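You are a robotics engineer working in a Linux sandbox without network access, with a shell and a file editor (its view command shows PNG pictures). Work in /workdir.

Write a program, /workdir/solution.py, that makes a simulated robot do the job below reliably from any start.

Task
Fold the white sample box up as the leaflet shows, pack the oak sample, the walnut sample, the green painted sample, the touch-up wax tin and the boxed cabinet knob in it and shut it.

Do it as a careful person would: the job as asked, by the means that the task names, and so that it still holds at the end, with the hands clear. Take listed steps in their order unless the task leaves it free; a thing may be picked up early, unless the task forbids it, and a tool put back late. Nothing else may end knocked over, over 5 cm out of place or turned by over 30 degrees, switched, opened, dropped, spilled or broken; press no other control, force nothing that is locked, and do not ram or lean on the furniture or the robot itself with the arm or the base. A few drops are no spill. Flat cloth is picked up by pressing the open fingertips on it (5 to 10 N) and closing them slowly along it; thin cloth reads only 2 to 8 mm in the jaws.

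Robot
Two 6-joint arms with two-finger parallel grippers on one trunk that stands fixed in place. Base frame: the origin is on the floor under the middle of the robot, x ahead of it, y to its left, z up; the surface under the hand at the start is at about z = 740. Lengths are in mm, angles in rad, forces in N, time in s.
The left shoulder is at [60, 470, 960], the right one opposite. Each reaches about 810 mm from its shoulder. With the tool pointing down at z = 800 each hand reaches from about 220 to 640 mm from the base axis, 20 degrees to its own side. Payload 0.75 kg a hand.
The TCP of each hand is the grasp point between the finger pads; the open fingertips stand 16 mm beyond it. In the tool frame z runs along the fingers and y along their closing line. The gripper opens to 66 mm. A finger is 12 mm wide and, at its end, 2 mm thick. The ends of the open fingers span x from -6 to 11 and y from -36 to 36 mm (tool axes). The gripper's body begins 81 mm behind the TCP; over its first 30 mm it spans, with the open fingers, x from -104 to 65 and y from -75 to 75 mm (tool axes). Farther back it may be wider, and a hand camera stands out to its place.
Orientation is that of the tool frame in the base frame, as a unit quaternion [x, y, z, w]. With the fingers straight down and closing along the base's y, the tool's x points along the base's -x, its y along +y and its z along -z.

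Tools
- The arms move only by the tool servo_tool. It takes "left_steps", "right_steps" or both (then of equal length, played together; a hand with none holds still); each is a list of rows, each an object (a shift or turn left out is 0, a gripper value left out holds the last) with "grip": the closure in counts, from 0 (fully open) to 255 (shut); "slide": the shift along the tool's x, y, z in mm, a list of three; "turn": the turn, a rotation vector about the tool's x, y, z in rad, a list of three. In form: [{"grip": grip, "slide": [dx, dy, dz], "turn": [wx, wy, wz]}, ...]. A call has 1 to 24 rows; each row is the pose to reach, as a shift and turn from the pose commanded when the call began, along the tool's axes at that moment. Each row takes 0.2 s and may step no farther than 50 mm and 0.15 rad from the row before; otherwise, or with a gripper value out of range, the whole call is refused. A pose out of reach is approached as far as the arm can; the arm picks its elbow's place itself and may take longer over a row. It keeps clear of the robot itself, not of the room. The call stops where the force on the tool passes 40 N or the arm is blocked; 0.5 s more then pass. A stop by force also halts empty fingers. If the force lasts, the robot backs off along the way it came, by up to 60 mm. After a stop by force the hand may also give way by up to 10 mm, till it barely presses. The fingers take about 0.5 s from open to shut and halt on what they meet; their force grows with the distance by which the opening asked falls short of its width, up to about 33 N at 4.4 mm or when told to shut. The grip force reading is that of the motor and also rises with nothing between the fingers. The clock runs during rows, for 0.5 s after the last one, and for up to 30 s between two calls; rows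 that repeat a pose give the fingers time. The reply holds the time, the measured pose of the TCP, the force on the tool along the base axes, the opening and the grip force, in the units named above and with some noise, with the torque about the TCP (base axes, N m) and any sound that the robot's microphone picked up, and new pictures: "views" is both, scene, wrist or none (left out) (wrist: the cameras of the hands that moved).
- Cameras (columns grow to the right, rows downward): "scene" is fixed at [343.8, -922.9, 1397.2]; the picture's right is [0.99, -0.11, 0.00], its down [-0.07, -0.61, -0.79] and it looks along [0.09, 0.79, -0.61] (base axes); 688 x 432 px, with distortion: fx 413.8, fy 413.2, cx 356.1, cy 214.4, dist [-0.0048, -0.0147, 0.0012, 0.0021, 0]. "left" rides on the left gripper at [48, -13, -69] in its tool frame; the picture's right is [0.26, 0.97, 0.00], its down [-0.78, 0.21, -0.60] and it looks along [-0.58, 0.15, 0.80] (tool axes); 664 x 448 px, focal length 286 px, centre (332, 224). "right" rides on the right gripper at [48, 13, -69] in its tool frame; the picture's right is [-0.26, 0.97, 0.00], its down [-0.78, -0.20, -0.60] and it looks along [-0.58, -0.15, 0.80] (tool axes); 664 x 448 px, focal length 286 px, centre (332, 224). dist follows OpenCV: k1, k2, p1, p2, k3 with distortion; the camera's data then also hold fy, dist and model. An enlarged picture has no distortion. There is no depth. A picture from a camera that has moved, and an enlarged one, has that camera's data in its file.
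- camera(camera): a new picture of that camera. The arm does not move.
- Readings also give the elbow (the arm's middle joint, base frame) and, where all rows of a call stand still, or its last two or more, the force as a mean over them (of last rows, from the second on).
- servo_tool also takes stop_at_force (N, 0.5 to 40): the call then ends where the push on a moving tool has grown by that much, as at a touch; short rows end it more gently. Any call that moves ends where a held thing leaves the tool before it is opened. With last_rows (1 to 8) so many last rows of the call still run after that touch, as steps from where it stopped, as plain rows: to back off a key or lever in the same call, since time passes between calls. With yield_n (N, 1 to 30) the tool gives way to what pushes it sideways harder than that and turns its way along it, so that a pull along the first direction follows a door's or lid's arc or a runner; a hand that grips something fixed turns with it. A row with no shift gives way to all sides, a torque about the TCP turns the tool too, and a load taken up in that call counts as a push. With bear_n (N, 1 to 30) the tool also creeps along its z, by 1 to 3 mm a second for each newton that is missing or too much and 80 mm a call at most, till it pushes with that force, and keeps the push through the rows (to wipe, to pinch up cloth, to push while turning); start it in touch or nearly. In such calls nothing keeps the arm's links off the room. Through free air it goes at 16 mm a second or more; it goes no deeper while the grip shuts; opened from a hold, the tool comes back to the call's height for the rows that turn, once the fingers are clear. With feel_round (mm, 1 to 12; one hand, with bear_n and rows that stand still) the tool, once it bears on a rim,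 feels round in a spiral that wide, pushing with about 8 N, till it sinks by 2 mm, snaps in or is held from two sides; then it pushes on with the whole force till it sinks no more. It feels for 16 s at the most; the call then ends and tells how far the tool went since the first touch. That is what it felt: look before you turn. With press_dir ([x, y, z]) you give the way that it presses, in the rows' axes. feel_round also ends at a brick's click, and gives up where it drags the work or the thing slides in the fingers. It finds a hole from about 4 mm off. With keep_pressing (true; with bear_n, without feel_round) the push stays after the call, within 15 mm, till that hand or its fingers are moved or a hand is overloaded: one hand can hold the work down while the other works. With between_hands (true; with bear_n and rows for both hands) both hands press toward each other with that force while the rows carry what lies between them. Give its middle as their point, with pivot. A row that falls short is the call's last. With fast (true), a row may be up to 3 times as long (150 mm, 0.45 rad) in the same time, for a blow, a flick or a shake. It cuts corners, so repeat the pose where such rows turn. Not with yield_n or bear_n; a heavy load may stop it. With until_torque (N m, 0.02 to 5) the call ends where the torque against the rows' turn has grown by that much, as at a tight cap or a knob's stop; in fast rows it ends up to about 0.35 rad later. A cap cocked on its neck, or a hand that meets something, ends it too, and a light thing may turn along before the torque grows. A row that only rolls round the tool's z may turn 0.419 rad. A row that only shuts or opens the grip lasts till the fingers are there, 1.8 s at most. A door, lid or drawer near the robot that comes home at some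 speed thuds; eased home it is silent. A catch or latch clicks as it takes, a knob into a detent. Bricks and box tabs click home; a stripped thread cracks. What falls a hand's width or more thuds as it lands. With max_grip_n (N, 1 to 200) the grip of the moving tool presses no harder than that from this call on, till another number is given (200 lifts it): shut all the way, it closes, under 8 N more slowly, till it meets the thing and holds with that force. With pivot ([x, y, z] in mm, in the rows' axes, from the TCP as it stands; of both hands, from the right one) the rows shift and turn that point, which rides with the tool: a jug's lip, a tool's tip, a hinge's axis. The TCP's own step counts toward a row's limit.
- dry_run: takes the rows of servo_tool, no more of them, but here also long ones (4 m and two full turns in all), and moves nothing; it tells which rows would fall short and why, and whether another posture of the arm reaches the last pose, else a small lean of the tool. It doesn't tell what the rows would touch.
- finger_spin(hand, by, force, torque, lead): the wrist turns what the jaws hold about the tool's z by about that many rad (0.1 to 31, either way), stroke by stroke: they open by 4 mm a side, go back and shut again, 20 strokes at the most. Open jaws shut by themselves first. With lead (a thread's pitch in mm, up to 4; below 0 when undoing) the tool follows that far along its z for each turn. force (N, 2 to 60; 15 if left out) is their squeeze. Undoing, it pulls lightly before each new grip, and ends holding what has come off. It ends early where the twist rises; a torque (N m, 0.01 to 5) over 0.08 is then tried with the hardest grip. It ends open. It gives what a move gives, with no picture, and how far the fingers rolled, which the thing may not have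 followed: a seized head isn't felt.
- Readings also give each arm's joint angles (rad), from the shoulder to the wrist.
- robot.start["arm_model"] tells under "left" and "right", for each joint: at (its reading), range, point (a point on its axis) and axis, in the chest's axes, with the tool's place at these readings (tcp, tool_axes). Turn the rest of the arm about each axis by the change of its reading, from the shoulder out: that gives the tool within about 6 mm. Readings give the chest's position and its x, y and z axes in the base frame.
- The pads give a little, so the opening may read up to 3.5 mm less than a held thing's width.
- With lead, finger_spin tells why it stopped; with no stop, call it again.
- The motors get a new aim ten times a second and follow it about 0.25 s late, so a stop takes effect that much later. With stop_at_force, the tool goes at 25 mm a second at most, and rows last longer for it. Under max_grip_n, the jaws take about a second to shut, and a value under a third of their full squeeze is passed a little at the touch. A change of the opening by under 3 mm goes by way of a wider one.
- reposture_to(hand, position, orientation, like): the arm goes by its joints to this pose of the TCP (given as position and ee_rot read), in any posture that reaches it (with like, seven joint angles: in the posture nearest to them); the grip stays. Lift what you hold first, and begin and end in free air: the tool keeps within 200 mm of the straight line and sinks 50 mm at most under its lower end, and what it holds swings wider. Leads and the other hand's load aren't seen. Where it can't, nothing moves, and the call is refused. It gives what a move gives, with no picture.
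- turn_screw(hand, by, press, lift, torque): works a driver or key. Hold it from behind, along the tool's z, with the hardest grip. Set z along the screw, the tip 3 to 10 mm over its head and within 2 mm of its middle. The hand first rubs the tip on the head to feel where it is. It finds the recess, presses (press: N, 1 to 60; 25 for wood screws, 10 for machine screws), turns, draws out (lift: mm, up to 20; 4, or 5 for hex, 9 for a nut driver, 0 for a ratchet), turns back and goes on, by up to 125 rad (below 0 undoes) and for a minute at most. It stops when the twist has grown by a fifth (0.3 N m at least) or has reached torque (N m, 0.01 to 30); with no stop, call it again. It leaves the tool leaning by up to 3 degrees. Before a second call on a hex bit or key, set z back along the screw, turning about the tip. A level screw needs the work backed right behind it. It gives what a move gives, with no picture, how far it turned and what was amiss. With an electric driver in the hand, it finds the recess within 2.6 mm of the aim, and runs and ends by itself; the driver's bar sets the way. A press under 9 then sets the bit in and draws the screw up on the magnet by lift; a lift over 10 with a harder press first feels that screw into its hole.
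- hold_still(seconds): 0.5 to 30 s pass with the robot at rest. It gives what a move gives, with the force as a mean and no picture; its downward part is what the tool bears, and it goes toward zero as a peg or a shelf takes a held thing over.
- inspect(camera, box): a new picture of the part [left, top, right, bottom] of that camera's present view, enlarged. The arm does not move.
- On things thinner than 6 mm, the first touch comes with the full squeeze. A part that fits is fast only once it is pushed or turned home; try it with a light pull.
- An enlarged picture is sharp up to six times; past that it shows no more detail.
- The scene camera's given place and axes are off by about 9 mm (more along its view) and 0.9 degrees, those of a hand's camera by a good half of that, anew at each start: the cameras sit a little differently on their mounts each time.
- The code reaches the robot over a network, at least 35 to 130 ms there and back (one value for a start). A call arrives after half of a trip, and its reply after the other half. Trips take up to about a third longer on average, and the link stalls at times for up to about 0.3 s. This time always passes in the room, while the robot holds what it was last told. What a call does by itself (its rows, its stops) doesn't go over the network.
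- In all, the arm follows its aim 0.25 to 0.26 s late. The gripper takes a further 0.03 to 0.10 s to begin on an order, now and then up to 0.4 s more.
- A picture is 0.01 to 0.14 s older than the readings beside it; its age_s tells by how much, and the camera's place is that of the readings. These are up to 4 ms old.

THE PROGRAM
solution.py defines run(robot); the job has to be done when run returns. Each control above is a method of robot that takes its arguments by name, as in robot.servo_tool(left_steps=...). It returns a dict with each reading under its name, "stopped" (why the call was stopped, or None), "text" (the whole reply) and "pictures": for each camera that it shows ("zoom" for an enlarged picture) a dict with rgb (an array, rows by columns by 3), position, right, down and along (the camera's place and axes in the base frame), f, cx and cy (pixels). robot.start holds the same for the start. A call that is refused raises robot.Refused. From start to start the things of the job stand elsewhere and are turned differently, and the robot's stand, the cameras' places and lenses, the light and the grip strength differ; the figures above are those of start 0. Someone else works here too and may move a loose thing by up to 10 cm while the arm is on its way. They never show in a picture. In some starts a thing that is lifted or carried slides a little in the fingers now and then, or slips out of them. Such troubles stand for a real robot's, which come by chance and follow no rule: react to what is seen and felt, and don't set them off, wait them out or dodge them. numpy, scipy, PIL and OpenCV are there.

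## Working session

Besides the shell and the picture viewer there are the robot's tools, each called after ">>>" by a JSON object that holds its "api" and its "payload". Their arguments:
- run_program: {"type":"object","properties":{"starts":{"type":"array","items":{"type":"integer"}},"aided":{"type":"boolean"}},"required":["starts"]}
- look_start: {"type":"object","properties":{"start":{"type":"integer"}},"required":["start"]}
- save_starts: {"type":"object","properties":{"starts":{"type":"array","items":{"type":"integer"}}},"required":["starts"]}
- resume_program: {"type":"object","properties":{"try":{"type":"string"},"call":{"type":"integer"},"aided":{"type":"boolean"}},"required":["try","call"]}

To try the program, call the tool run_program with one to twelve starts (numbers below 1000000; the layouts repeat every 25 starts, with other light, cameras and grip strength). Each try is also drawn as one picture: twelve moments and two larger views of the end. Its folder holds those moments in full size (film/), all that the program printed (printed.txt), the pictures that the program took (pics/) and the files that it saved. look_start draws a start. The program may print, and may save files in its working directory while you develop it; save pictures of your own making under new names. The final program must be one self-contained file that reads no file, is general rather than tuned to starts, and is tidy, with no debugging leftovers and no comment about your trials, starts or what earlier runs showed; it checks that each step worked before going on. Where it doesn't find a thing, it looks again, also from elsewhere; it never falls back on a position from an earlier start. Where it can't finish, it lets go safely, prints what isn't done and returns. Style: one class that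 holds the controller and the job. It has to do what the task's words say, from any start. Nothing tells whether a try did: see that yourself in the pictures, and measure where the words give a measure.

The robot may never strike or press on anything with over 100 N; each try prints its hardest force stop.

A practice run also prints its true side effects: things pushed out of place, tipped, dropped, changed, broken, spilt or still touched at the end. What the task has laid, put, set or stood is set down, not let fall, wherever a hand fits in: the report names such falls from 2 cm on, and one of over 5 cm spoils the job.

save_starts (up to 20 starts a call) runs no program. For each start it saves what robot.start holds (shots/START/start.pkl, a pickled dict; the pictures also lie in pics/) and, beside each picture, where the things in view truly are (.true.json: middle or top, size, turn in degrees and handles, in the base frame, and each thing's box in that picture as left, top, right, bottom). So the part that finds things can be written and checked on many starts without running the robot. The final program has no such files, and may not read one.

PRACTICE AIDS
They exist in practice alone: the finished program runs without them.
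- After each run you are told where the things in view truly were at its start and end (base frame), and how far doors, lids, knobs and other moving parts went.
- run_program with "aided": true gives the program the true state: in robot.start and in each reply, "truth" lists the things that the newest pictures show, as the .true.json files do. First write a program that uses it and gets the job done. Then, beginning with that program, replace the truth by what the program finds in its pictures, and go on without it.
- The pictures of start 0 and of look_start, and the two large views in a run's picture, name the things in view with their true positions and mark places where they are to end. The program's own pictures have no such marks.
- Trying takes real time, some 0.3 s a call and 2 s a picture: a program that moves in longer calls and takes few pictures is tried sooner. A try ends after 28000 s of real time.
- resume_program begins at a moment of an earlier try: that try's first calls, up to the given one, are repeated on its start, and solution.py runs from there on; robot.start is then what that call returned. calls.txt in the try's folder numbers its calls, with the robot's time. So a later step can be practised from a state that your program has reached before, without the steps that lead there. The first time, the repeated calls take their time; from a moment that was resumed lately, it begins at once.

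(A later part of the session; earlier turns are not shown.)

```bash
cd /workdir/dev; cat p5_fold.py
```

```text
    # ------------------------------------------------------------------ ways round the card

    def fork(self, hand, crease, way, lean):
        """Makes points for jaws that stand across a crease. A point gives the outer fingertip's place (with a
        span below 0 the inner one's), the jaws' tilt, their span and the force, and another opening if need be."""
        way, slant = np.array([*way, 0.0]), leaning(*lean) + UP
        sign = way[1] or way[0] * (-1 if hand == self.front else 1)

        def point(out, z, tilt=0, span=60, inward=0, down=0, opening=None):
            cos, sin = cos_sin(tilt)
            across = way * cos + UP * sin
            place = np.array([*crease, z + 5 * np.linalg.norm(slant)]) + way * out - across * span / 2
            return self.at(place, way * sin - UP * cos + slant, sign * across,
                           abs(span) if opening is None else opening, -way * inward - UP * down)
        return point

    def wall_fork(self, u=0):
        return self.fork(self.front, (u, -91.5), (0, -1), (5, 0))

    def flap_fork(self, name):
        """The hand, the fork and a sketch of the way for a flap, with the least lean that reaches well."""
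        at_front, shift, leans, width = FLAPS[name]
        hand, options = self.front if at_front else self.back, []
        for lean in leans:
            fork = self.fork(hand, np.add(PANELS[name][1], shift), PANELS[name][2], lean)
            sketch = [fork(width + 4, 85, -5), fork(width + 6, 0, -5), fork(-3, 3, 27, -width, opening=OPEN),
                      fork(0, 45, -5), fork(-40 if name != "flap" else -15, 25, -5), fork(20, 80)]
            options.append((min(self.margin(hand, sketch), 12), hand, fork, sketch))
            if options[-1][0] == 12:
                break
        return max(options, key=lambda option: option[0])[1:]

    def ear_finger(self, name):
        """The hand, makers of points beside and on an ear, and a sketch of the way that sweeps it round."""
        _, side, end = name
        hand, options = self.back if end > 0 else self.front, []
        for lean in (15, 20, 26, 30):
            def beside(u, v, z, force=NO_FORCE, lean=lean):
                return self.at((side * (u - 30), end * v, z), leaning(0, -end * lean), (end, 0, 0), 60, force * [side, end, 1])

            def on(angle, z=8, force=0, beside=beside):
                cos, sin = cos_sin(angle)
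                off = 1.5 + 5 * abs(sin)
                return beside(112 - 50 * sin + off * cos, 88.2 + 50 * cos + off * sin, z, -force * np.array([cos, sin, 0]))

            sketch = [beside(150, 105, 85), beside(150, 105, 8), on(-10), on(45), on(100), on(150), beside(140, 70, 42)]
            options.append((min(self.margin(hand, sketch), 12), hand, beside, on, sketch))
            if options[-1][0] == 12:
                break
        return max(options, key=lambda option: option[0])[1:]

    def on_lid(self, back, lid, radius, lean, force=0, forward=0, off=0):
        """A point for the back hand's shut fingers on the outside of the lid."""
        panel = folded({"back": back, "lid": lid})["lid"]
        return self.at(apply(panel, (0, 146.6 + radius, -2 - off)), leaning(8, -lean), (1, 0, 0), 0,
                       panel[:3, 2] * force - [0, forward, 0])

    def on_flap(self, rise, opening, depth=28):
        """A point for the back hand's jaws round the lid's flap, with the lid risen by so many degrees."""
        panel = folded({"back": max(0, rise - 9), "lid": min(rise, 12), "flap": self.angles["flap"] + 3 - rise / 5})["flap"]
        return self.at(apply(panel, (0, 319.7 + depth, 1.5)), -panel[:3, 1], -panel[:3, 2], opening)

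    def sketch(self, step):
        """Some points for each hand that outline a step."""
        wall = self.wall_fork()
        if step == "lid":
            return {self.front: [wall(12, 85, 0, 30), wall(2, 30, 0, 10), wall(20, 35, -50, 0), wall(-15, 70, -62, 0)],
                    self.back: [self.on_flap(60, 0), self.on_flap(25, 36), self.on_flap(0, 36, 95), self.on_flap(0, 36),
                                self.on_lid(90, 68, 155, 50), self.on_lid(25, 0, 260, 30), self.on_lid(5, 0, 205, 50),
                                self.on_lid(22, 0, 135, 78), self.on_lid(88, 10, 145, 78)]}
        hand, *_, points = self.ear_finger(step) if step in EARS else self.flap_fork(step)
        if step == "inner":
            points = points[:3] + [wall(-40, 35, -10, 34), wall(-40, 70, -10, 34), wall(90, 122), wall(2, 20, 0, 10), wall(2, 36, -60, 48), wall(66, 9, -52, 52),
                                   wall(105, 36, -55, 48)]
        holds = [apply(self.box, (*place, 5)) for place in holding_places(step)]
        nearest = min(holds, key=lambda place: np.linalg.norm(place - SHOULDER[OTHER[hand]]))
        lean = np.interp(np.linalg.norm((nearest - SHOULDER[OTHER[hand]])[:2]), [450, 620], [10, 34])
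        return {hand: points, OTHER[hand]: [(pointing(OTHER[hand], nearest, lean), 0, NO_FORCE)]}

    # ------------------------------------------------------------------ placing the box

    @contextmanager
    def supposing(self, box):
        """Lets plans be made as if the box lay elsewhere."""
        true_box, self.box = self.box, box
        try:
            yield
        finally:
            self.box = true_box

    def box_at(self, x, y, yaw=0):
        """A pose of the box; y and the turn are mirrored with its frame."""
        mirror = np.diag([1.0, np.sign(np.linalg.det(self.box)), 1])
        return pose(mirror @ rot_z(np.radians(yaw)), mirror @ [x, y, TABLE])

    def card_rim(self):
        """The rims of all panels as they stand, in the box's frame."""
        poses = np.linalg.inv(self.box) @ self.panel_poses()[RIMS[::2, 0].astype(int)]
        return np.einsum("nij,nj->ni", poses[:, :3, :2], RIMS[::2, 1:3]) + poses[:, :3, 3]

    def ease(self, step):
        """The least margin that the arms have in a step."""
        return min(self.margin(hand, points) for hand, points in self.sketch(step).items())

    def best_place(self, steps, home):
        """The pose near home that suits the first of these steps, and the next ones as far as may be."""
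        rim, worth = self.card_rim(), {}

        def value(offset):
            if offset not in worth:
                with self.supposing(self.box_at(*np.add((*home, 0), offset))):
                    room = min(self.leaflet_room(apply(self.box, rim)).min() - 25, self.on_table(self.box[:3, 3]) - 115, 0)
                    eases = np.minimum([self.ease(step) for step in steps], 12)
                    worth[offset] = (eases[0] + room + 0.12 * np.maximum(eases[1:], -20).sum()
                                     - np.linalg.norm(np.multiply(offset, [0.02, 0.015, 0.15])))
            return worth[offset]

        best = max(product((-30, 0, 30), (-60, 0, 60), [0]), key=value)
        while True:
            around = [tuple(np.add(best, sign * step)) for step in np.diag([6, 15, 3]) for sign in (1, -1)]
            last, best = best, max([best] + around, key=value)
            if best == last:
                return self.box_at(*np.add((*home, 0), best))

    def arrange(self, steps, home, within=80):
        """Sees to it that the box lies where the arms can do the first of these steps, with nothing in the way."""
        rim, overshoot = self.card_rim(), 1.15
        for attempt in range(6):
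            if (self.ease(steps[0]) > 3 and close(self.box, self.box_at(*home), within, within / 450)
                    and self.leaflet_room(apply(self.box, rim)).min() > 15):
                break
            start, goal = self.box, self.best_place(steps, home)
            if close(start, goal, 5 + 2 * attempt, 0.025):
                break
            low = rim[rim[:, 2] < 30] * [1, 1, 0] + 20 * UP
            swept = np.vstack([apply(blend(start, goal, t), low) for t in np.linspace(0.3, 1.1, 7)])
            self.make_way(np.c_[swept, np.full(len(swept), 5)])
            if self.locked:
                self.tow_box(goal)
            else:
                self.drag_box([blend(self.box, goal, t) for t in np.linspace(0, overshoot, 8)])
            self.box = goal
            self.watch_box()
            wanted, moved = (apply(box, rim) - apply(start, rim) for box in (goal, self.box))
            overshoot = np.clip(overshoot / max(0.1, np.sum(moved * wanted) / np.sum(wanted ** 2)), 1, 2.2)
        swept = [self.survey(hand, points) for hand, points in self.sketch(steps[0]).items()]
        if not all(swept):
            raise Unfinished("the box is out of reach")
        self.make_way(np.vstack([balls for balls, _ in swept]))

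    def grip_wall(self, force, down=0):
        """The front hand grips the locked front wall."""
        wall = self.wall_fork()
        self.rest(self.back)
        self.swing({self.front: wall(50, 130)})
        self.confirm_box(self.front)
        self.go(self.front, [wall(12, 85, 0, 30), wall(12, 30, 0, 30), *[wall(2, 30, 0, 10, opening=0)] * 4,
                             wall(2, 30, 0, 10, 0, down, 0)], max_grip_n=force)

    def tow_box(self, goal):
        """Slides the box over the table by its front wall."""
        wall = self.wall_fork()
        self.grip_wall(15)
        self.box = goal
        self.go(self.front, [wall(2, 30, 0, 10, opening=0)] * 2 + [wall(12, 30, 0, 30)] * 2, 80)

    def drag_box(self, path):
        """Slides the blank along a path, with one hand on its floor and one on its lid."""
        start, goal = path[0], path[-1]
        card, grips = card_points(self.angles), {}
        for hand, rows in ((self.front, (-35, 0, 30)), (self.back, (260, 220, 180))):
            options = []
            for u, v, lean in product((0, -45, 45), rows, (0, 15, 30)):
                worst = 15
                for box in start, goal:
                    found = self.survey(hand, [(pointing(hand, apply(box, (u, v, z)), lean), 10, NO_FORCE) for z in (4, 85)])
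                    worst = min(worst, found[1], self.apart(found[0], apply(box, card))) if found else -100
                options.append((worst - lean / 10 - abs(u) / 40 - abs(v - rows[0]) / 30, u, v, lean))
            grips[hand] = max(options)[1:]

        def points(hand, *stations):
            u, v, lean = grips[hand]
            pull = unit(apply(goal, (u, v, 0)) - apply(start, (u, v, 0)))
            return [(pointing(hand, apply(box, (u, v, z + lean / 12)), lean), 10, along * pull - down * UP)
                    for box, z, down, along in stations]

        self.swing({hand: points(hand, (start, 85, 0, 0))[0] for hand in HANDS})
        self.confirm_box(*HANDS)
        self.move({hand: points(hand, (start, 70, 0, 0), (start, 70, 0, 0), (start, 15, 0, 0), (start, 3, 0, 0),
                                (start, 3, 5, 0)) for hand in HANDS})
        self.move({hand: points(hand, *((box, 3, 5, 3) for box in path + [goal]), (goal, 3, 0, 0), (goal, 20, 0, 0))
                   for hand in HANDS}, 40)

    def confirm_box(self, *hands):
        """Takes a last look before the hands go down, and ends the step if the box is not where it was."""
        before, views = self.box, self.pictures(*hands)
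        ends, openings = dict(self.aim), dict(self.opening)
        if not (self.follow_box(views) and close(before, self.box, 10, 0.06)):
            self.box = before
            self.watch_box()
            if not close(before, self.box, 10, 0.06):
                raise Unfinished("the box has moved")
            self.travel(ends, openings)

    # ------------------------------------------------------------------ folding

    def take_hold(self, step, hand):
        """Brings a hand over its work, and the other one down on the card to hold it."""
        way, holder = self.sketch(step)[hand], OTHER[hand]
        shapes = [{step: angle} for angle in (90, 120, 150)] if step in SIDES + WINGS else [{}]
        _, place, fingers, across = self.holding_pose(holder, holding_places(step), self.survey(hand, way)[0], shapes)

        def holding(z, force=0):
            return self.at((*place, z), fingers, across, 3, -force * UP)

        self.swing({holder: holding(85), hand: way[0]})
        self.confirm_box(hand)
        self.go(holder, [holding(15), holding(5), holding(5, 16)])

    def pry(self, name, hand, fork):
        """Lifts the edge of a flat flap off the table: the jaws clamp it across its width and tilt."""
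        width = FLAPS[name][3]
        inset = 5 if name == "inner" else 7
        span = width + inset

        def clamp(opening, down=0, inward=0, out=0, rise=0, tilt=-3.2, span=span):
            return fork(out - inset, 3 + rise, tilt, -span, inward, down, opening)

        for _ in range(4):
            self.go(hand, [clamp(span, out=5, rise=8)], 90, max_grip_n=11)
            self.settle(hand)
            self.go(hand, [clamp(span, out=5), *[clamp(span, 3, 0, 5)] * 2, clamp(span, 3, 2.5, 1), *[clamp(span, 3, 4.5, -1)] * 2,
                           clamp(span, 10, 3), clamp(span, 17, 2), *[clamp(span - 20, 17, 2)] * 4], 40)
            self.go(hand, [clamp(span - 20, 17, 2, 2, 0, tilt, span - 2 - tilt / 12)
                           for tilt in (-2.4, -1.6, -0.5, 1, 3, *np.linspace(6, 28, 7))], 40)
            caught = self.jaws(hand) > width - 7
            self.go(hand, [clamp(span - 20, rise=rise, tilt=28, span=span - 3) for rise in (0, 1)]
                    + [clamp(OPEN, rise=3, tilt=28, span=OPEN)] * 4 + [clamp(OPEN, 0, 0, 3, rise, 0, OPEN) for rise in (12, 65)], 80)
            self.angles[name] = 8.0 * caught
            self.follow_box(self.pictures(hand))
            if caught:
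                return
        raise Unfinished("the flap does not come off the table")

    def fold_flap(self, name):
        """Folds a side, a wing or the lid's flap so far over that it springs back to about the angle aimed at."""
        least, aim = (52, 62) if name == "flap" else (84, 95)
        hand, fork, _ = self.flap_fork(name)
        width, angle = FLAPS[name][3], self.angles[name]
        top = min(168, 1.75 * aim - 8 + (8 if angle > 45 else 0))
        self.take_hold(name, hand)
        if angle < 5:
            self.pry(name, hand, fork)

        def under(angle, overlap, force):
            cos, sin = cos_sin(angle)
            return fork(width * cos + 1.5 * sin - 0.15 * overlap, max(0, width * sin - overlap), -4, inward=force)

        def against(angle, force=0):
            cos, sin = cos_sin(angle)
            return fork((width - 10) * cos + 1.5 * sin, 1.5 + (width - 10) * sin - 1.5 * cos, 0, 60, force * sin, -force * cos)

        low = 0.122 * width
        if angle < 45:
            way = [fork(width + 8, 10, -4), fork(width + 5, 0, -4), fork(width + 4, 0, -4, down=3), fork(width, 0, -4, 60, 2, 3),
                   under(7, low, 3), under(15, low + 1, 3), under(23, low + 2, 3), under(33, low + 3, 3),
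                   under(45, 10, 2), under(60, 10, 2)]
        else:
            way = [fork(width * cos_sin(angle)[0] + 15, z) for z in (75, width - 20)]
        self.go(hand, way + [against(a, np.interp(a, [75, 120, 150], [3, 5, 10])) for a in np.linspace(75, top, 6)])
        self.wait(5)
        self.go(hand, [against(a) for a in np.linspace(top - 15, min(70, top / 2), 4)] + [fork(32, 45, -4), fork(32, 80, -4)], 80)
        ears = [ear for ear in EARS if PANELS[ear][0] == name]
        self.angles.update({name: aim, **dict.fromkeys(ears, -24)})
        self.watch_box([name] + ears)
        return self.angles[name] >= least

    def fold_ear(self, name):
        """Sweeps an ear round into the box, and eases its side wall upright again."""
        hand, beside, on, _ = self.ear_finger(name)
        top = 150 if self.angles[name] < 30 else 158
        self.take_hold(name, hand)
        self.go(hand, [beside(150, 105, 8), beside(150, 130, 8)] + [on(a) for a in np.linspace(-10, 100, 7)]
                + [on(a, force=1) for a in np.linspace(115, top, 3)])
        self.wait(3)
        self.go(hand, [on(a) for a in np.linspace(top, 65, 6)] + [on(65, 75)], 80)
        if hand == self.front:
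            self.go(hand, [beside(u, 70, z) for u, z in ((140, 75), (140, 42), (111.5, 42), (111.5, 42), (132, 42), (132, 80))], 80)
        self.angles[name] = 90
        self.watch_box([PANELS[name][0], name])
        return self.angles[name] > 78

    def roll_front(self):
        """Stands the front wall up, and rolls its top and the inner wall over the ears till both tabs click home."""
        hand, fork, _ = self.flap_fork("inner")
        self.take_hold("inner", hand)
        self.angles.update(dict.fromkeys(FRONT_WALL, 0.0))
        found, shown = self.agreement(self.pictures(hand), ["inner"], 8)
        if "front" not in self.swinging or found > 0.6 * shown:
            self.pry("inner", hand, fork)
        self.swinging.add("front")
        self.angles.update(front=50, top=30, inner=20)
        self.curl_front()
        self.lock_front()
        if self.clicks >= 2:
            self.angles.update(LOCKED)
            self.locked = True
            self.swinging.clear()
        self.watch_box()
        return self.locked

    def curl_front(self):
        """One finger lifts the front wall by its free edge and bends the inner wall over, then goes back outside."""
        hand, wall = self.front, self.wall_fork(-15)
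        self.go(hand, [wall(123, 10, -4)], 90)
        self.go(hand, [wall(120, 0, -4), wall(118, 0, -4, down=3), wall(114, 0, -4, 60, 2, 3)]
                + [wall(out, z, -4, 60, 2) for out, z in ((114, 0), (113, 8), (111, 16), (105, 30), (93, 48))], 40)
        self.go(hand, [wall(72, 68, -4, 60, 1), wall(45, 84, -4, 50, 1), wall(15, 94, -4, 40, 1), wall(-12, 94, -4, 34, 2),
                       wall(-30, 82, -8, 34, 2, 1), wall(-38, 68, -10, 34, 1, 2), wall(-38, 57, -10, 34, 0, 3),
                       wall(-38, 35, -10, 34, 0, 5)], 50)
        self.wait(5)
        self.go(hand, [wall(-34, 78, -10, 34), wall(-15, 108, -10, 34), wall(20, 122, -10, 34), wall(110, 118, -10, 34),
                       wall(125, 70, -35, 40), wall(105, 36, -55, 48)], 100)

    def lock_front(self):
        """One finger stands the front wall up from outside while the other draws the inner wall down and against it."""
        hand, wall = self.front, self.wall_fork()

        def round_wall(angle, down=0, opening=None):
            cos, sin = cos_sin(angle)
            low = np.interp(angle, [-35, 0, 30, 60], [38, 28, 22, 17])
            across, up = 7 + 43 * cos + 1.5 * sin, np.interp(angle, [0, 90], [60, 57]) - 43 * sin + 1.5 * cos - low
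            return wall(2, low, -np.degrees(np.arctan2(up, across)), np.hypot(across, up), 4, down, opening)

        def squeezing(tilt, span, down=0):
            return wall(2, 18, tilt, span, 2, down, 0)

        self.go(hand, [wall(66, 9, -52, 52), wall(42, 10, -52, 52, 1), wall(28, 24, -56, 52, 3), wall(2, 30, -60, 52, 5),
                       round_wall(-18)], 50, max_grip_n=200)
        self.go(hand, [round_wall(0, 5, 60)], 50)
        self.go(hand, [round_wall(10, 6, 60), round_wall(20, 8, 0), round_wall(30, 9, 0)], 30, max_grip_n=7)
        self.go(hand, [round_wall(angle, 10, 0) for angle in (40, 50, 60)], 20)
        self.go(hand, [wall(2, 18, 0, 30, 3, 4, 0), squeezing(4, 24)], 30, max_grip_n=12)
        self.go(hand, [squeezing(4, 16), squeezing(4, 10), squeezing(4, 10)], 30, max_grip_n=200)
        for tilt, down in [(-4, 0), (10, 8)] * 3:
            if self.clicks < 2:
                self.go(hand, [squeezing(tilt, 10, down)] * 3, 30)
        self.go(hand, [wall(1, 18, 3, 10, opening=0), *[wall(1, 18, 3, 10, opening=40)] * 3, wall(1, 85, 0, 10, opening=40)])
```

```bash
cd /workdir/dev; cat p0_head.py p1_motion.py
```

```text
"""Folds the flat sample box up, packs the five samples in it and shuts it."""
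import re
from contextlib import contextmanager, suppress
from functools import partial
from itertools import product
from types import SimpleNamespace

import cv2
import numpy as np
from scipy.optimize import minimize
from scipy.spatial.distance import cdist
from scipy.spatial.transform import Rotation

HANDS = ("left", "right")
OTHER = {"left": "right", "right": "left"}
TABLE = 740.0
UP = np.array([0.0, 0.0, 1.0])
NO_FORCE = np.zeros(3)

# Arm: shoulders, signs of the joint readings, ranges, servo stiffness (N m/rad), friction (rad).
SHOULDER = {"left": np.array([60.0, 470, 960]), "right": np.array([60.0, -470, 960])}
JOINT_SIGN = {"left": np.array([-1.0, 1, 1, -1, 1, -1]), "right": np.ones(6)}
JOINT_LOW = np.array([-3.0, -1.78, 0.3, -3.0, -1.8, -3.0])
JOINT_HIGH = np.array([3.0, 1.215, 3.05, 3.0, 2.16, 3.0])
STIFFNESS = np.array([43.0, 265, 227, 78, 37, 10.4])
FRICTION = np.array([4.5, 11.0, 9.0, 3.5, 3.5, 6.0]) * 1e-3
TIP = np.array([2.5, 0.0, 16.0])
MIRROR = {"left": np.array([-1.0, 1, 1, -1, 1, -1]), "right": np.ones(6)}
REST = {hand: MIRROR[hand] * [0.45, -0.35, 2.0, 0, 1.3, 0] for hand in HANDS}
ERROR_DOUBT = np.repeat([0.05, 0.005, 3, 0.008, 3.5], [6, 3, 3, 3, 3])
PEDESTAL_EDGE, PEDESTAL_TOP = 185.0, 833.0

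# The hand cameras on their mounts (turn, place).
MOUNT = {"left": ([-0.5438, -0.4183, 1.2635], [47.8, -12.7, -69.1]),
         "right": ([-0.4482, -0.5823, 1.7595], [47.8, 12.7, -69.1])}
OPEN = 66.0

# The map of the table, and what a pixel's colour may stand for.
CELL = 4.0
GROUND = np.dstack(np.meshgrid(np.arange(60, 1000, CELL), np.arange(-800, 800, CELL), TABLE))
UNKNOWN, BARE, CARD, YELLOW, BROWN, GREEN, BLUE = range(7)

# The things to pack: colour, length, width and height.
THINGS = {"oak sample": (YELLOW, 72, 46, 19), "walnut sample": (BROWN, 72, 46, 19),
          "green painted sample": (GREEN, 72, 46, 19), "touch-up wax tin": (BROWN, 51, 51, 20),
          "boxed cabinet knob": (BLUE, 66, 44, 24)}

# Where things of each size go in the box (u, v), and the ways that their length may lie.
SLOTS = {(72, 46, 19): ([(58, -26), (0, -26), (-58, -26)], [(0, 1)]),
         (66, 44, 24): ([(26, 46)], [(1, 0), (0, 1)]), (51, 51, 20): ([(-46, 46)], [(0, 1)])}
CARRY_HEIGHT = 88.0

# Where both arms reach the box well: for its walls, for its lid's flaps, and to pack and shut it.
FOLDING_PLACE, LID_PLACE, PACKING_PLACE = (420, -35), (420, -140), (386, -35)

# The leaflet stands like a tent: its width, its height and the lean of its face (degrees).
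LEAFLET_WIDTH, LEAFLET_HEIGHT, LEAFLET_LEAN = 420.0, 280.0, 19.0

# The hand as balls in the tool frame: x, y, z, radius, and which way the ball goes as the fingers open.
HAND_BALLS = np.array(
    [(2.5, s * y, z, r, s) for s in (1, -1) for y, z, r in ((2, 11, 5), (5, -4, 10), (11, -28, 16), (17, -56, 21))]
    + [(x, y, -99, 19, 0) for x in (-14, 14) for y in (-60, -30, 0, 30, 60)]
    + [(0, 0, -125, 40, 0), (0, 0, -160, 36, 0), (0, 0, -200, 40, 0),
       (-80, 0, -108, 30, 0), (-45, 0, -115, 18, 0), (54, 0, -77, 20, 0)], float)


def mirrored(half):
    return half + [(-u, v) for u, v in half[::-1]]


# The blank, from the middle of its floor, with v towards the lid. For each panel: the panel that it
# hangs on, the middle of that crease, the way from the crease across the panel, and its outline.
PANELS = {
    "floor": (None, (0, 0), (0, 0), mirrored([(111.5, -91.5), (111.5, 91.5)])),
    "front": ("floor", (0, -91.5), (0, -1), mirrored([(113, -146.5), (113, -91.5)])),
    "top": ("front", (0, -146.5), (0, -1), mirrored([(108.6, -153.4), (108.6, -146.5)])),
    "inner": ("top", (0, -153.4), (0, -1), mirrored(
        [(44, -206), (46, -209.1), (77, -209.1), (79, -206), (105.5, -206), (108.6, -153.4)])),
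    "back": ("floor", (0, 91.5), (0, 1), mirrored([(111.5, 91.5), (111.5, 146.6)])),
    "lid": ("back", (0, 146.6), (0, 1), mirrored([(107.5, 146.6), (107.5, 319.7)])),
    "flap": ("lid", (0, 319.7), (0, 1), mirrored([(102.8, 319.7), (91, 368)])),
}
for side in (1, -1):
    PANELS["side", side] = ("floor", (111.5 * side, 0), (side, 0), [
        (u * side, v) for u, v in ((111.5, -90), (166.5, -90), (166.5, 90), (111.5, 90))][::side])
    PANELS["wing", side] = ("lid", (107 * side, 251), (side, 0), [(u * side, v) for u, v in (
        (107, 151.7), (120.1, 156.6), (131.3, 166.6), (141.6, 180.6), (154.5, 205.3), (154.5, 297), (107, 315))][::side])
    for end in (1, -1):
        PANELS["ear", side, end] = (("side", side), (139.5 * side, 88.2 * end), (0, end), [
            (u * side, v * end) for u, v in (
                (114.5, 88.2), (164.5, 88.2), (164.5, 128), (154.5, 148), (114.5, 148))][::side * end])

# For each flap that is pried up: whether the hand at the front does it, where along the crease,
# with which leans of the fingers (degrees), and how wide the flap is.
FLAPS = {"inner": (True, (-15, 0), [(5, 0)], 52.6), "flap": (False, (20, 0), [(0, 0), (10, 0), (20, 0)], 48.3)}
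for side in (1, -1):
    FLAPS["side", side] = (True, (0, -72), [(0, 10), (0, 18), (0, 27)], 55.0)
    FLAPS["wing", side] = (False, (0, 25), [(0, -10), (0, -18), (0, -27)], 47.5)
SIDES, WINGS = [("side", -1), ("side", 1)], [("wing", -1), ("wing", 1)]
EARS = [("ear", -1, 1), ("ear", 1, 1), ("ear", 1, -1), ("ear", -1, -1)]
FRONT_WALL = ["front", "top", "inner"]
LOCKED = {**dict.fromkeys(SIDES + EARS[2:] + ["front"], 90), "top": 83, "inner": 97}


def cos_sin(degrees):
    return np.cos(np.radians(degrees)), np.sin(np.radians(degrees))


def leaning(to_u, to_v):
    """The way of fingers that point down and lean by these angles (degrees)."""
    return np.array([np.tan(np.radians(to_u)), np.tan(np.radians(to_v)), -1])


def unit(v):
    v = np.asarray(v, float)
    return v / np.linalg.norm(v)


def turn(vector):
    return cv2.Rodrigues(np.asarray(vector, float))[0]


def turn_of(matrix):
    return Rotation.from_matrix(matrix).as_rotvec()


def rot_y(a):
    c, s = np.cos(a), np.sin(a)
    return np.array([[c, 0, s], [0, 1, 0], [-s, 0, c]])


def rot_z(a):
    c, s = np.cos(a), np.sin(a)
    return np.array([[c, -s, 0], [s, c, 0], [0, 0, 1]])


def pose(rotation, position):
    result = np.eye(4)
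    result[:3, :3], result[:3, 3] = rotation, position
    return result


def apply(transform, points):
    return np.asarray(points, float) @ transform[:3, :3].T + transform[:3, 3]


def blend(a, b, t):
    rotation = a[:3, :3] @ turn(t * turn_of(a[:3, :3].T @ b[:3, :3]))
    return pose(rotation, (1 - t) * a[:3, 3] + t * b[:3, 3])


def gap(a, b):
    """Distance and angle between two poses."""
    cosine = (np.sum(a[:3, :3] * b[:3, :3]) - 1) / 2
    return np.linalg.norm(a[:3, 3] - b[:3, 3]), np.arccos(np.clip(cosine, -1, 1))


def close(a, b, distance, angle):
    return np.all(np.less(gap(a, b), (distance, angle)))


def chain(hand, q):
    """The ideal arm at joint angles q: the TCP's pose, a point on each axis, and the axes."""
    waist = rot_z(q[0])
    elbow = SHOULDER[hand] + waist @ rot_y(q[1]) @ [59.55, 0, 300]
    forearm = waist @ rot_y(q[1] + q[2]) @ rot_z(q[3])
    wrist = elbow + 300 * forearm[:, 2]
    tool = forearm @ rot_y(q[4]) @ rot_z(q[5])
    points = np.array([SHOULDER[hand], SHOULDER[hand], elbow, wrist, wrist, wrist])
    axes = np.array([UP, waist[:, 1], waist[:, 1], forearm[:, 2], forearm[:, 1], tool[:, 2]])
    return pose(tool, wrist + 199.7 * tool[:, 2]), points, axes


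def postures(hand, tcp):
    """The ideal arm's joint angles that give this pose of the TCP."""
    wrist = tcp[:3, 3] - 199.7 * tcp[:3, 2] - SHOULDER[hand]
    upper, crook = np.hypot(59.55, 300), np.arctan2(59.55, 300)
    cosine = (wrist @ wrist - upper ** 2 - 300 ** 2) / (600 * upper)
    if abs(cosine) > 1:
        return []
    bend, waist = np.arccos(cosine), np.arctan2(wrist[1], wrist[0])
    shoulder = (np.arctan2(np.hypot(wrist[0], wrist[1]), wrist[2]) - crook
                - np.arctan2(300 * np.sin(bend), upper + 300 * cosine))
    m = (rot_z(waist) @ rot_y(shoulder + bend + crook)).T @ tcp[:3, :3]
    return [np.array([waist, shoulder, bend + crook, np.arctan2(s * m[1, 2], s * m[0, 2]),
                      s * np.arccos(np.clip(m[2, 2], -1, 1)), np.arctan2(s * m[2, 1], -s * m[2, 0])])
            for s in (1, -1)]


def pointing(hand, place, out=0, side=0, roll=0):
    """A pose with the fingers down, leant away from the shoulder and sideways, and rolled (degrees)."""
    away, mirror = unit((place - SHOULDER[hand]) * [1, 1, 0]), MIRROR[hand][0]
    left = np.cross(UP, away)
    lean = turn(np.radians(side * mirror * away - out * left))
    return pose(lean @ np.array([-away, left, -UP]).T @ rot_z(np.radians(roll * mirror)), place)


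def folded(angles):
    """The pose of each panel in the box's frame, with the creases bent by these angles (degrees)."""
    poses = {None: np.eye(4)}
    for name, (parent, crease, way, _) in PANELS.items():
        rotation = turn(np.radians(angles.get(name, 0.0)) * np.array([way[1], -way[0], 0.0]))
        point = np.array([*crease, 1.5])
        poses[name] = poses[parent] @ pose(rotation, point - rotation @ point)
    return poses


def card_points(angles):
    """Points all over the panels that stand off the table, in the box's frame."""
    poses, points = folded(angles), [[(0, 0, -500)]]
    for name, panel in PANELS.items():
        spans = [np.linspace(a, b, int((b - a) / 14) + 2) for a, b in zip(np.min(panel[3], 0), np.max(panel[3], 0))]
        placed = apply(poses[name], list(product(*spans, [1.5])))
        points.append(placed[placed[:, 2] > 8])
    return np.vstack(points)


def holding_places(step):
    """Where on the blank the other hand may hold it down during a step."""
    if step in EARS:
        return list(product((-40, 0, 40), (-50 * step[2], -75 * step[2])))
    if step in WINGS:
        return list(product((0, -30 * step[1], -60 * step[1]), (175, 190, 210)))
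    return list(product((-50, -20, 0), (190, 210)) if step == "flap" else product((-30, 0, 30), (50, 75)))


def panel_chart():
    """A chart of the flat blank that holds the number of the panel at each half millimetre."""
    chart = np.zeros((1600, 1600), np.uint8)
    for number, panel in enumerate(PANELS.values(), 1):
        cv2.fillPoly(chart, [np.int32(np.multiply(panel[3], 2) + 800.5)], number)
    return chart


def panel_at(points):
    index = np.int32(np.clip(points[:, :2] * 2 + 800.5, 0, 1599))
    return CHART[index[:, 1], index[:, 0]]


def rim_points():
    """Points along the rims of all panels and the slots: rows of the panel's index, u, v and the way out."""
    rims = [(index, panel[3]) for index, panel in enumerate(PANELS.values())]
    rims += [(0, [(u, -86.7), (u, -82.3), (u + 37, -82.3), (u + 37, -86.7)]) for u in (-80, 43)]
    rows = []
    for index, rim in rims:
        for a, b in zip(np.array(rim), np.roll(rim, -1, axis=0)):
            count, way = int(np.linalg.norm(b - a) / 5), unit(b - a)
            rows += [(index, *(a + (b - a) * (k + 0.5) / count), way[1], -way[0]) for k in range(count)]
    return np.array([row for row in rows if (row[0], row[4]) != (list(PANELS).index("top"), -1)])


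def thing_points(name):
    """Points all over the top of a thing, in its own frame."""
    _, length, width, height = THINGS[name]
    if length == width:
        return coloured_corners(name) * [1.16, 1.16, 1]
    return np.array(list(product(np.linspace(-length, length, 8) / 2, np.linspace(-width, width, 5) / 2, [height])))


def coloured_corners(name):
    """The corners of the coloured part of a thing; of the tin that is the label on its lid."""
    _, length, width, height = THINGS[name]
    if length == width:
        return np.array([rot_z(angle) @ [0.43 * width, 0, height] for angle in np.arange(0, 2 * np.pi, 0.4)])
    return np.array(list(product((-length / 2, length / 2), (-width / 2, width / 2), (0, height))))


def alike(name, place):
    """The poses in which a thing looks the same as in this one."""
    if THINGS[name][1] == THINGS[name][2]:
        return [pose(rot_z(k * np.pi / 6), place[:3, 3]) for k in range(12)]
    return [place, place @ pose(rot_z(np.pi), 0)]


def manners(name):
    """The ways to grip a thing: pitch along its length and roll (degrees), and how far short of its middle."""
    short = (THINGS[name][1] - THINGS[name][2]) * 0.7
    pitches = [(pitch, 0) for pitch in (0, 10, 20, 30, 38, 45)] + [(pitch, short) for pitch in (38, 45, 50)]
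    return [(pitch, roll, shift) for pitch, shift in pitches for roll in (0, 180)]


def gripping(place, manner, rise=0, opening=0):
    """A point for jaws round a thing."""
    pitch, roll = np.radians(manner[:2])
    tip = [8 * pitch - manner[2], 0, 3 + 5 * pitch + rise]
    return place @ pose(rot_y(np.pi - pitch) @ rot_z(roll), tip), opening, NO_FORCE


def hovering(place, manner):
    """A point before a grip, from which the hand's camera sees the whole thing."""
    return gripping(place, manner, 15)[0] @ pose(np.eye(3), [20, 0, -85]), OPEN, NO_FORCE


def title(name):
    if name in ("inner", "flap"):
        return "the lid's flap" if name == "flap" else "the front wall"
    end = "" if name not in EARS else "back " if name[2] > 0 else "front "
    return f"the {'far' if name[1] > 0 else 'near'} {end}{name[0]}"


def sample(image, pixels, interpolation=cv2.INTER_LINEAR):
    return cv2.remap(image, np.float32(pixels), None, interpolation)


def outlines(patches):
    """The convex outlines of the patches in a mask, each by itself and joined where lettering may part them."""
    masks = patches, cv2.morphologyEx(patches, cv2.MORPH_CLOSE, np.ones((9, 9)))
    hulls = [cv2.convexHull(contour)[:, 0] for mask in masks
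             for contour in cv2.findContours(mask, cv2.RETR_EXTERNAL, cv2.CHAIN_APPROX_SIMPLE)[0]]
    return {cv2.boundingRect(hull): hull for hull in hulls[::-1]}.values()


def cell_of(points):
    """Where points lie on the map of the table: column and row."""
    return (np.asarray(points)[..., :2] - GROUND[0, 0, :2]) / CELL


def best_match(chart, shapes, ring, turns, allowed):
    """The turn and the place at which some shapes, and not the ring round them, cover most of a map."""
    half = int((max(np.linalg.norm(shape, axis=1).max() for shape in shapes) + ring) / CELL) + 1
    best = (-np.inf,)
    for angle in turns:
        inside = np.zeros((2 * half + 1,) * 2, np.uint8)
        for shape in shapes:
            cv2.fillPoly(inside, [np.int32(shape @ rot_z(angle)[:2, :2].T / CELL + half + 0.5)], 1)
        pattern = 2.0 * inside - (cv2.distanceTransform(1 - inside, cv2.DIST_L2, 3) <= ring / CELL)
        score = np.where(allowed, cv2.filter2D(chart, -1, pattern, borderType=cv2.BORDER_CONSTANT), -np.inf)
        if score.max() > best[0]:
            best = score.max(), angle, GROUND.reshape(-1, 3)[score.argmax()]
    return best[1:]


CHART, RIMS = panel_chart(), rim_points()


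class Unfinished(Exception):
    """A step of the job could not be done."""


class BoxPacker:
    """The controller and the job."""

    def __init__(self, robot):
        self.robot, self.reading = robot, robot.start
        # Per arm: joint offsets, turn and shift of its base, turn and shift of its camera.
        self.errors = {hand: np.zeros(18) for hand in HANDS}
        # Per arm: how its true command differs from the record (6) and how its joints sag (4).
        self.lag = {hand: np.zeros(10) for hand in HANDS}
        self.lag_doubt = {hand: np.eye(10) * 0.01 ** 2 for hand in HANDS}
        self.aim, self.sent, self.lead, self.trim, self.push = {}, {}, {}, {}, {}
        self.opening = {hand: self.reading[hand + "_opening"] for hand in HANDS}
        for hand in HANDS:
            self.take_over(hand)
        self.box, self.angles = pose(np.eye(3), [400, 0, TABLE]), dict.fromkeys(PANELS, 0.0)
        self.back, self.front = HANDS
        self.table_colour, self.fingers, self.things = {}, {}, {}
        self.table = self.leaflet = None
        self.clicks, self.locked, self.swinging, self.stowed = 0, False, set(), []

    # ------------------------------------------------------------------ arms

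    def read_tcp(self, hand):
        return pose(Rotation.from_quat(self.reading[hand + "_ee_rot"]).as_matrix(),
                    self.reading[hand + "_position"])

    def read_joints(self, hand):
        """The joint readings, refined with the finer reading of the TCP's pose."""
        q = np.delete(self.reading[hand + "_joint angles"], 2) * JOINT_SIGN[hand]
        tcp, points, axes = chain(hand, q)
        read = self.read_tcp(hand)
        jacobian = np.hstack([np.cross(axes, tcp[:3, 3] - points) / 0.12, axes / 8e-4]).T
        miss = np.r_[(read[:3, 3] - tcp[:3, 3]) / 0.12, turn_of(read[:3, :3] @ tcp[:3, :3].T) / 8e-4]
        return q + np.linalg.solve(jacobian.T @ jacobian + np.eye(6) / 6e-4 ** 2, jacobian.T @ miss)

    def take_over(self, hand):
        """Begins the record of what the arm is told at the place where it is."""
        self.aim[hand] = self.read_joints(hand)
        self.sent[hand] = chain(hand, self.aim[hand])[0]
        self.lead[hand], self.trim[hand], self.push[hand] = np.zeros(6), np.zeros(6), np.zeros(3)
        model = self.lag_model(hand, self.aim[hand])
        reset = np.eye(10)
        reset[:6] = np.hstack([np.zeros((6, 6)), -np.linalg.lstsq(model[:, :6], model[:, 6:], rcond=0.01)[0]])
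        self.lag[hand] = reset @ self.lag[hand]
        self.lag_doubt[hand] = reset @ self.lag_doubt[hand] @ reset.T + np.diag([0.02] * 3 + [0.008] * 3 + [0] * 4) ** 2

    @staticmethod
    def lag_model(hand, q):
        """How each term of an arm's lag shows in its joints."""
        tcp, points, axes = chain(hand, q)
        jacobian = np.hstack([axes, np.cross(axes, [400, 0, 850] - points) / 1000]).T
        sag = np.cross(axes, apply(tcp, [0, 0, -110]) - points)[:, 2] / [1, 400, 300, 90, 90, 1]
        return np.hstack([np.linalg.solve(jacobian.T @ jacobian + 1e-4 * np.eye(6), jacobian.T), np.diag(sag)[:, 1:5]])

    def learn_lag(self, hand):
        """Updates the lag of an arm that rests in free air; returns the miss that this leaves unexplained."""
        model, doubt = self.lag_model(hand, self.aim[hand]), self.lag_doubt[hand]
        miss = self.aim[hand] - self.read_joints(hand)
        noise = (np.diag([2, 3, 3, 4, 4, 5]) ** 2 + model[:, 3:6] @ model[:, 3:6].T) * 1e-6
        gain = doubt @ model.T @ np.linalg.inv(model @ doubt @ model.T + noise)
        step = gain @ (miss + self.trim[hand])
        self.lag[hand] += step
        self.lag_doubt[hand] = doubt - gain @ model @ doubt + np.diag([8] * 3 + [3] * 3 + [0] * 4) ** 2 * 1e-8
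        return miss - model @ step

    @staticmethod
    def base_error(hand, errors):
        rotation = turn(errors[6:9])
        return pose(rotation, SHOULDER[hand] - rotation @ SHOULDER[hand] + errors[9:12])

    def tip_at(self, hand, q, errors=None):
        """The true pose of the point between the fingertips at the joint readings q."""
        errors = self.errors[hand] if errors is None else errors
        return self.base_error(hand, errors) @ chain(hand, q + errors[:6])[0] @ pose(np.eye(3), TIP)

    def tip(self, hand):
        return self.tip_at(hand, self.read_joints(hand))

    def jaws(self, hand):
        return self.reading[hand + "_opening"]

    def solve(self, hand, tip, near=None):
        """The joint readings that put the fingertips at a pose, or None."""
        errors = self.errors[hand]
        tcp = np.linalg.inv(self.base_error(hand, errors)) @ tip @ pose(np.eye(3), -TIP)
        options = [(q - errors[:6] + np.pi) % (2 * np.pi) - np.pi for q in postures(hand, tcp)]
        if not options:
            return None
        q = options[0] if near is None else min(options, key=lambda q: np.abs(q - near).sum())
        return q if np.all(q > JOINT_LOW) and np.all(q < JOINT_HIGH) else None

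    def play(self, tracks, views="none", **options):
        """Plays rows of (joint angles, opening, force at the tip), leading each joint by its friction."""
        commands = {}
        for hand, track in tracks.items():
            commands[hand] = [(self.sent[hand], self.opening[hand])]
            for q, opening, force in track:
                self.lead[hand] = np.clip(self.lead[hand] + 6 * (q - self.aim[hand]), -FRICTION, FRICTION)
                tcp, points, axes = chain(hand, q)
                strain = np.cross(axes, apply(tcp, TIP) - points) @ force / 1000 / STIFFNESS
                ahead = self.lead[hand] + self.trim[hand] + self.lag_model(hand, q) @ self.lag[hand] + strain
                commands[hand].append((chain(hand, q + ahead)[0], opening))
                self.aim[hand], self.opening[hand], self.push[hand] = q, opening, force
        rows = []
        for i in range(1, len(commands[hand])):
            steps = [gap(c[i - 1][0], c[i][0]) for c in commands.values()]
            parts = 1 + int(max(max(length / 49, angle / 0.147) for length, angle in steps))
            rows += [{hand: (blend(c[i - 1][0], c[i][0], k / parts), c[i][1]) for hand, c in commands.items()}
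                     for k in range(1, parts + 1)]
        while rows:
            count = 1
            while count < min(24, len(rows)) and all(gap(self.sent[h], rows[count][h][0])[1] < 2.5 for h in tracks):
                count += 1
            batch, rows = rows[:count], rows[count:]
            steps = {}
            for hand in tracks:
                back = np.linalg.inv(self.sent[hand])
                steps[hand + "_steps"] = [
                    {"slide": (back @ tcp)[:3, 3].tolist(), "turn": turn_of((back @ tcp)[:3, :3]).tolist(),
                     "grip": int(np.clip(round(255 * (1 - opening / 66)), 0, 255))}
                    for tcp, opening in (row[hand] for row in batch)]
                self.sent[hand] = batch[-1][hand][0]
            try:
                self.reading = self.robot.servo_tool(views="none" if rows else views, **steps, **options)
                self.clicks += self.reading["text"].partition("heard")[2].count("click")
                ended_short = re.search(rf"out of reach[^(]*\b{len(batch)} \(", self.reading["text"])
                trouble = self.reading["stopped"] or ended_short and "out of reach"
                halted = HANDS if self.reading["stopped"] else tracks
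            except self.robot.Refused as refusal:
                trouble, halted = refusal, tracks
            if trouble:
                for hand in halted:
                    self.take_over(hand)
                raise Unfinished(f"a move ended early: {trouble}")

    def move(self, ways, speed=60, **options):
        """Takes the fingertips along straight lines through points of (pose, opening, force)."""
        state = {h: (self.tip_at(h, self.aim[h]), self.push[h]) for h in ways}
        tracks = {hand: [] for hand in ways}
        for goals in zip(*ways.values()):
            goals = dict(zip(ways, goals))
            length, angle = np.max([gap(state[hand][0], goal[0]) for hand, goal in goals.items()], axis=0)
            count = max(1, round(length / speed / 0.2), round(angle / min(0.12, speed / 600)))
            for hand, (tip, opening, force) in goals.items():
                for t in np.arange(1, count + 1) / count:
                    near = tracks[hand][-1][0] if tracks[hand] else self.aim[hand]
                    q = self.solve(hand, blend(state[hand][0], tip, t), near)
                    if q is None:
                        raise Unfinished(f"the {hand} hand cannot reach {tip[:3, 3].round()}")
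                    tracks[hand].append((q, opening, (1 - t) * state[hand][1] + t * force))
                state[hand] = (tip, force)
        self.play(tracks, **options)

    def go(self, hand, points, speed=60, **options):
        self.move({hand: points}, speed, **options)

    def wait(self, seconds):
        self.reading = self.robot.hold_still(seconds=seconds)

    def lift(self, hand, height=85):
        """Lets a hand ease off and rise to this height over the table, if it is lower."""
        tip = self.tip_at(hand, self.aim[hand])
        if tip[2, 3] < TABLE + height - 10:
            risen = pose(tip[:3, :3], [*tip[:2, 3], TABLE + height])
            self.go(hand, [(tip, self.opening[hand], NO_FORCE), (risen, self.opening[hand], NO_FORCE)], 100)

    def swing_joints(self, ends, openings):
        """Takes the arms to these joint angles, in free air."""
        count = 2
        for hand, q in ends.items():
            tips = [self.tip_at(hand, p) for p in np.linspace(self.aim[hand], q, 9)]
            length, angle = 8 * np.max([gap(a, b) for a, b in zip(tips, tips[1:])], axis=0)
            count = max(count, int(length / 42) + 1, int(angle / 0.135) + 1)
            self.trim[hand] = np.zeros(6)
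        shares = np.r_[np.arange(1, count) / count, 1 - 0.25 / count, 1]
        self.play({hand: [(self.aim[hand] + t * (q - self.aim[hand]), openings[hand], NO_FORCE) for t in shares]
                   for hand, q in ends.items()})
        for hand in ends:
            self.learn_lag(hand)

    def settle(self, hand, within=0.8):
        """Brings a hand that is in free air to its aim."""
        for _ in range(4):
            length, angle = gap(self.tip(hand), self.tip_at(hand, self.aim[hand]))
            if length < within and angle < within / 130:
                break
            miss = self.aim[hand] - self.read_joints(hand)
            astray = np.abs(miss) > [8e-4, 8e-4, 1e-3, 2e-3, 2e-3, 4e-3]
            lead = np.where(astray, np.sign(miss) * FRICTION, self.lead[hand])
            rest = self.learn_lag(hand) * astray * np.where(lead == self.lead[hand], 0.8, 0.3)
            self.trim[hand], self.lead[hand] = self.trim[hand] + np.clip(rest, -0.008, 0.008), lead
            self.play({hand: [(self.aim[hand], self.opening[hand], self.push[hand])]})

    def at(self, place, fingers, across, opening=0.0, force=(0, 0, 0)):
        """A point of a way, from the box's frame: the tip's place, the tool's z and y, opening, force."""
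        z, x = unit(self.box[:3, :3] @ fingers), unit(self.box[:3, :3] @ np.cross(across, fingers))
        return pose(np.array([x, np.cross(z, x), z]).T, apply(self.box, place)), opening, self.box[:3, :3] @ force
```

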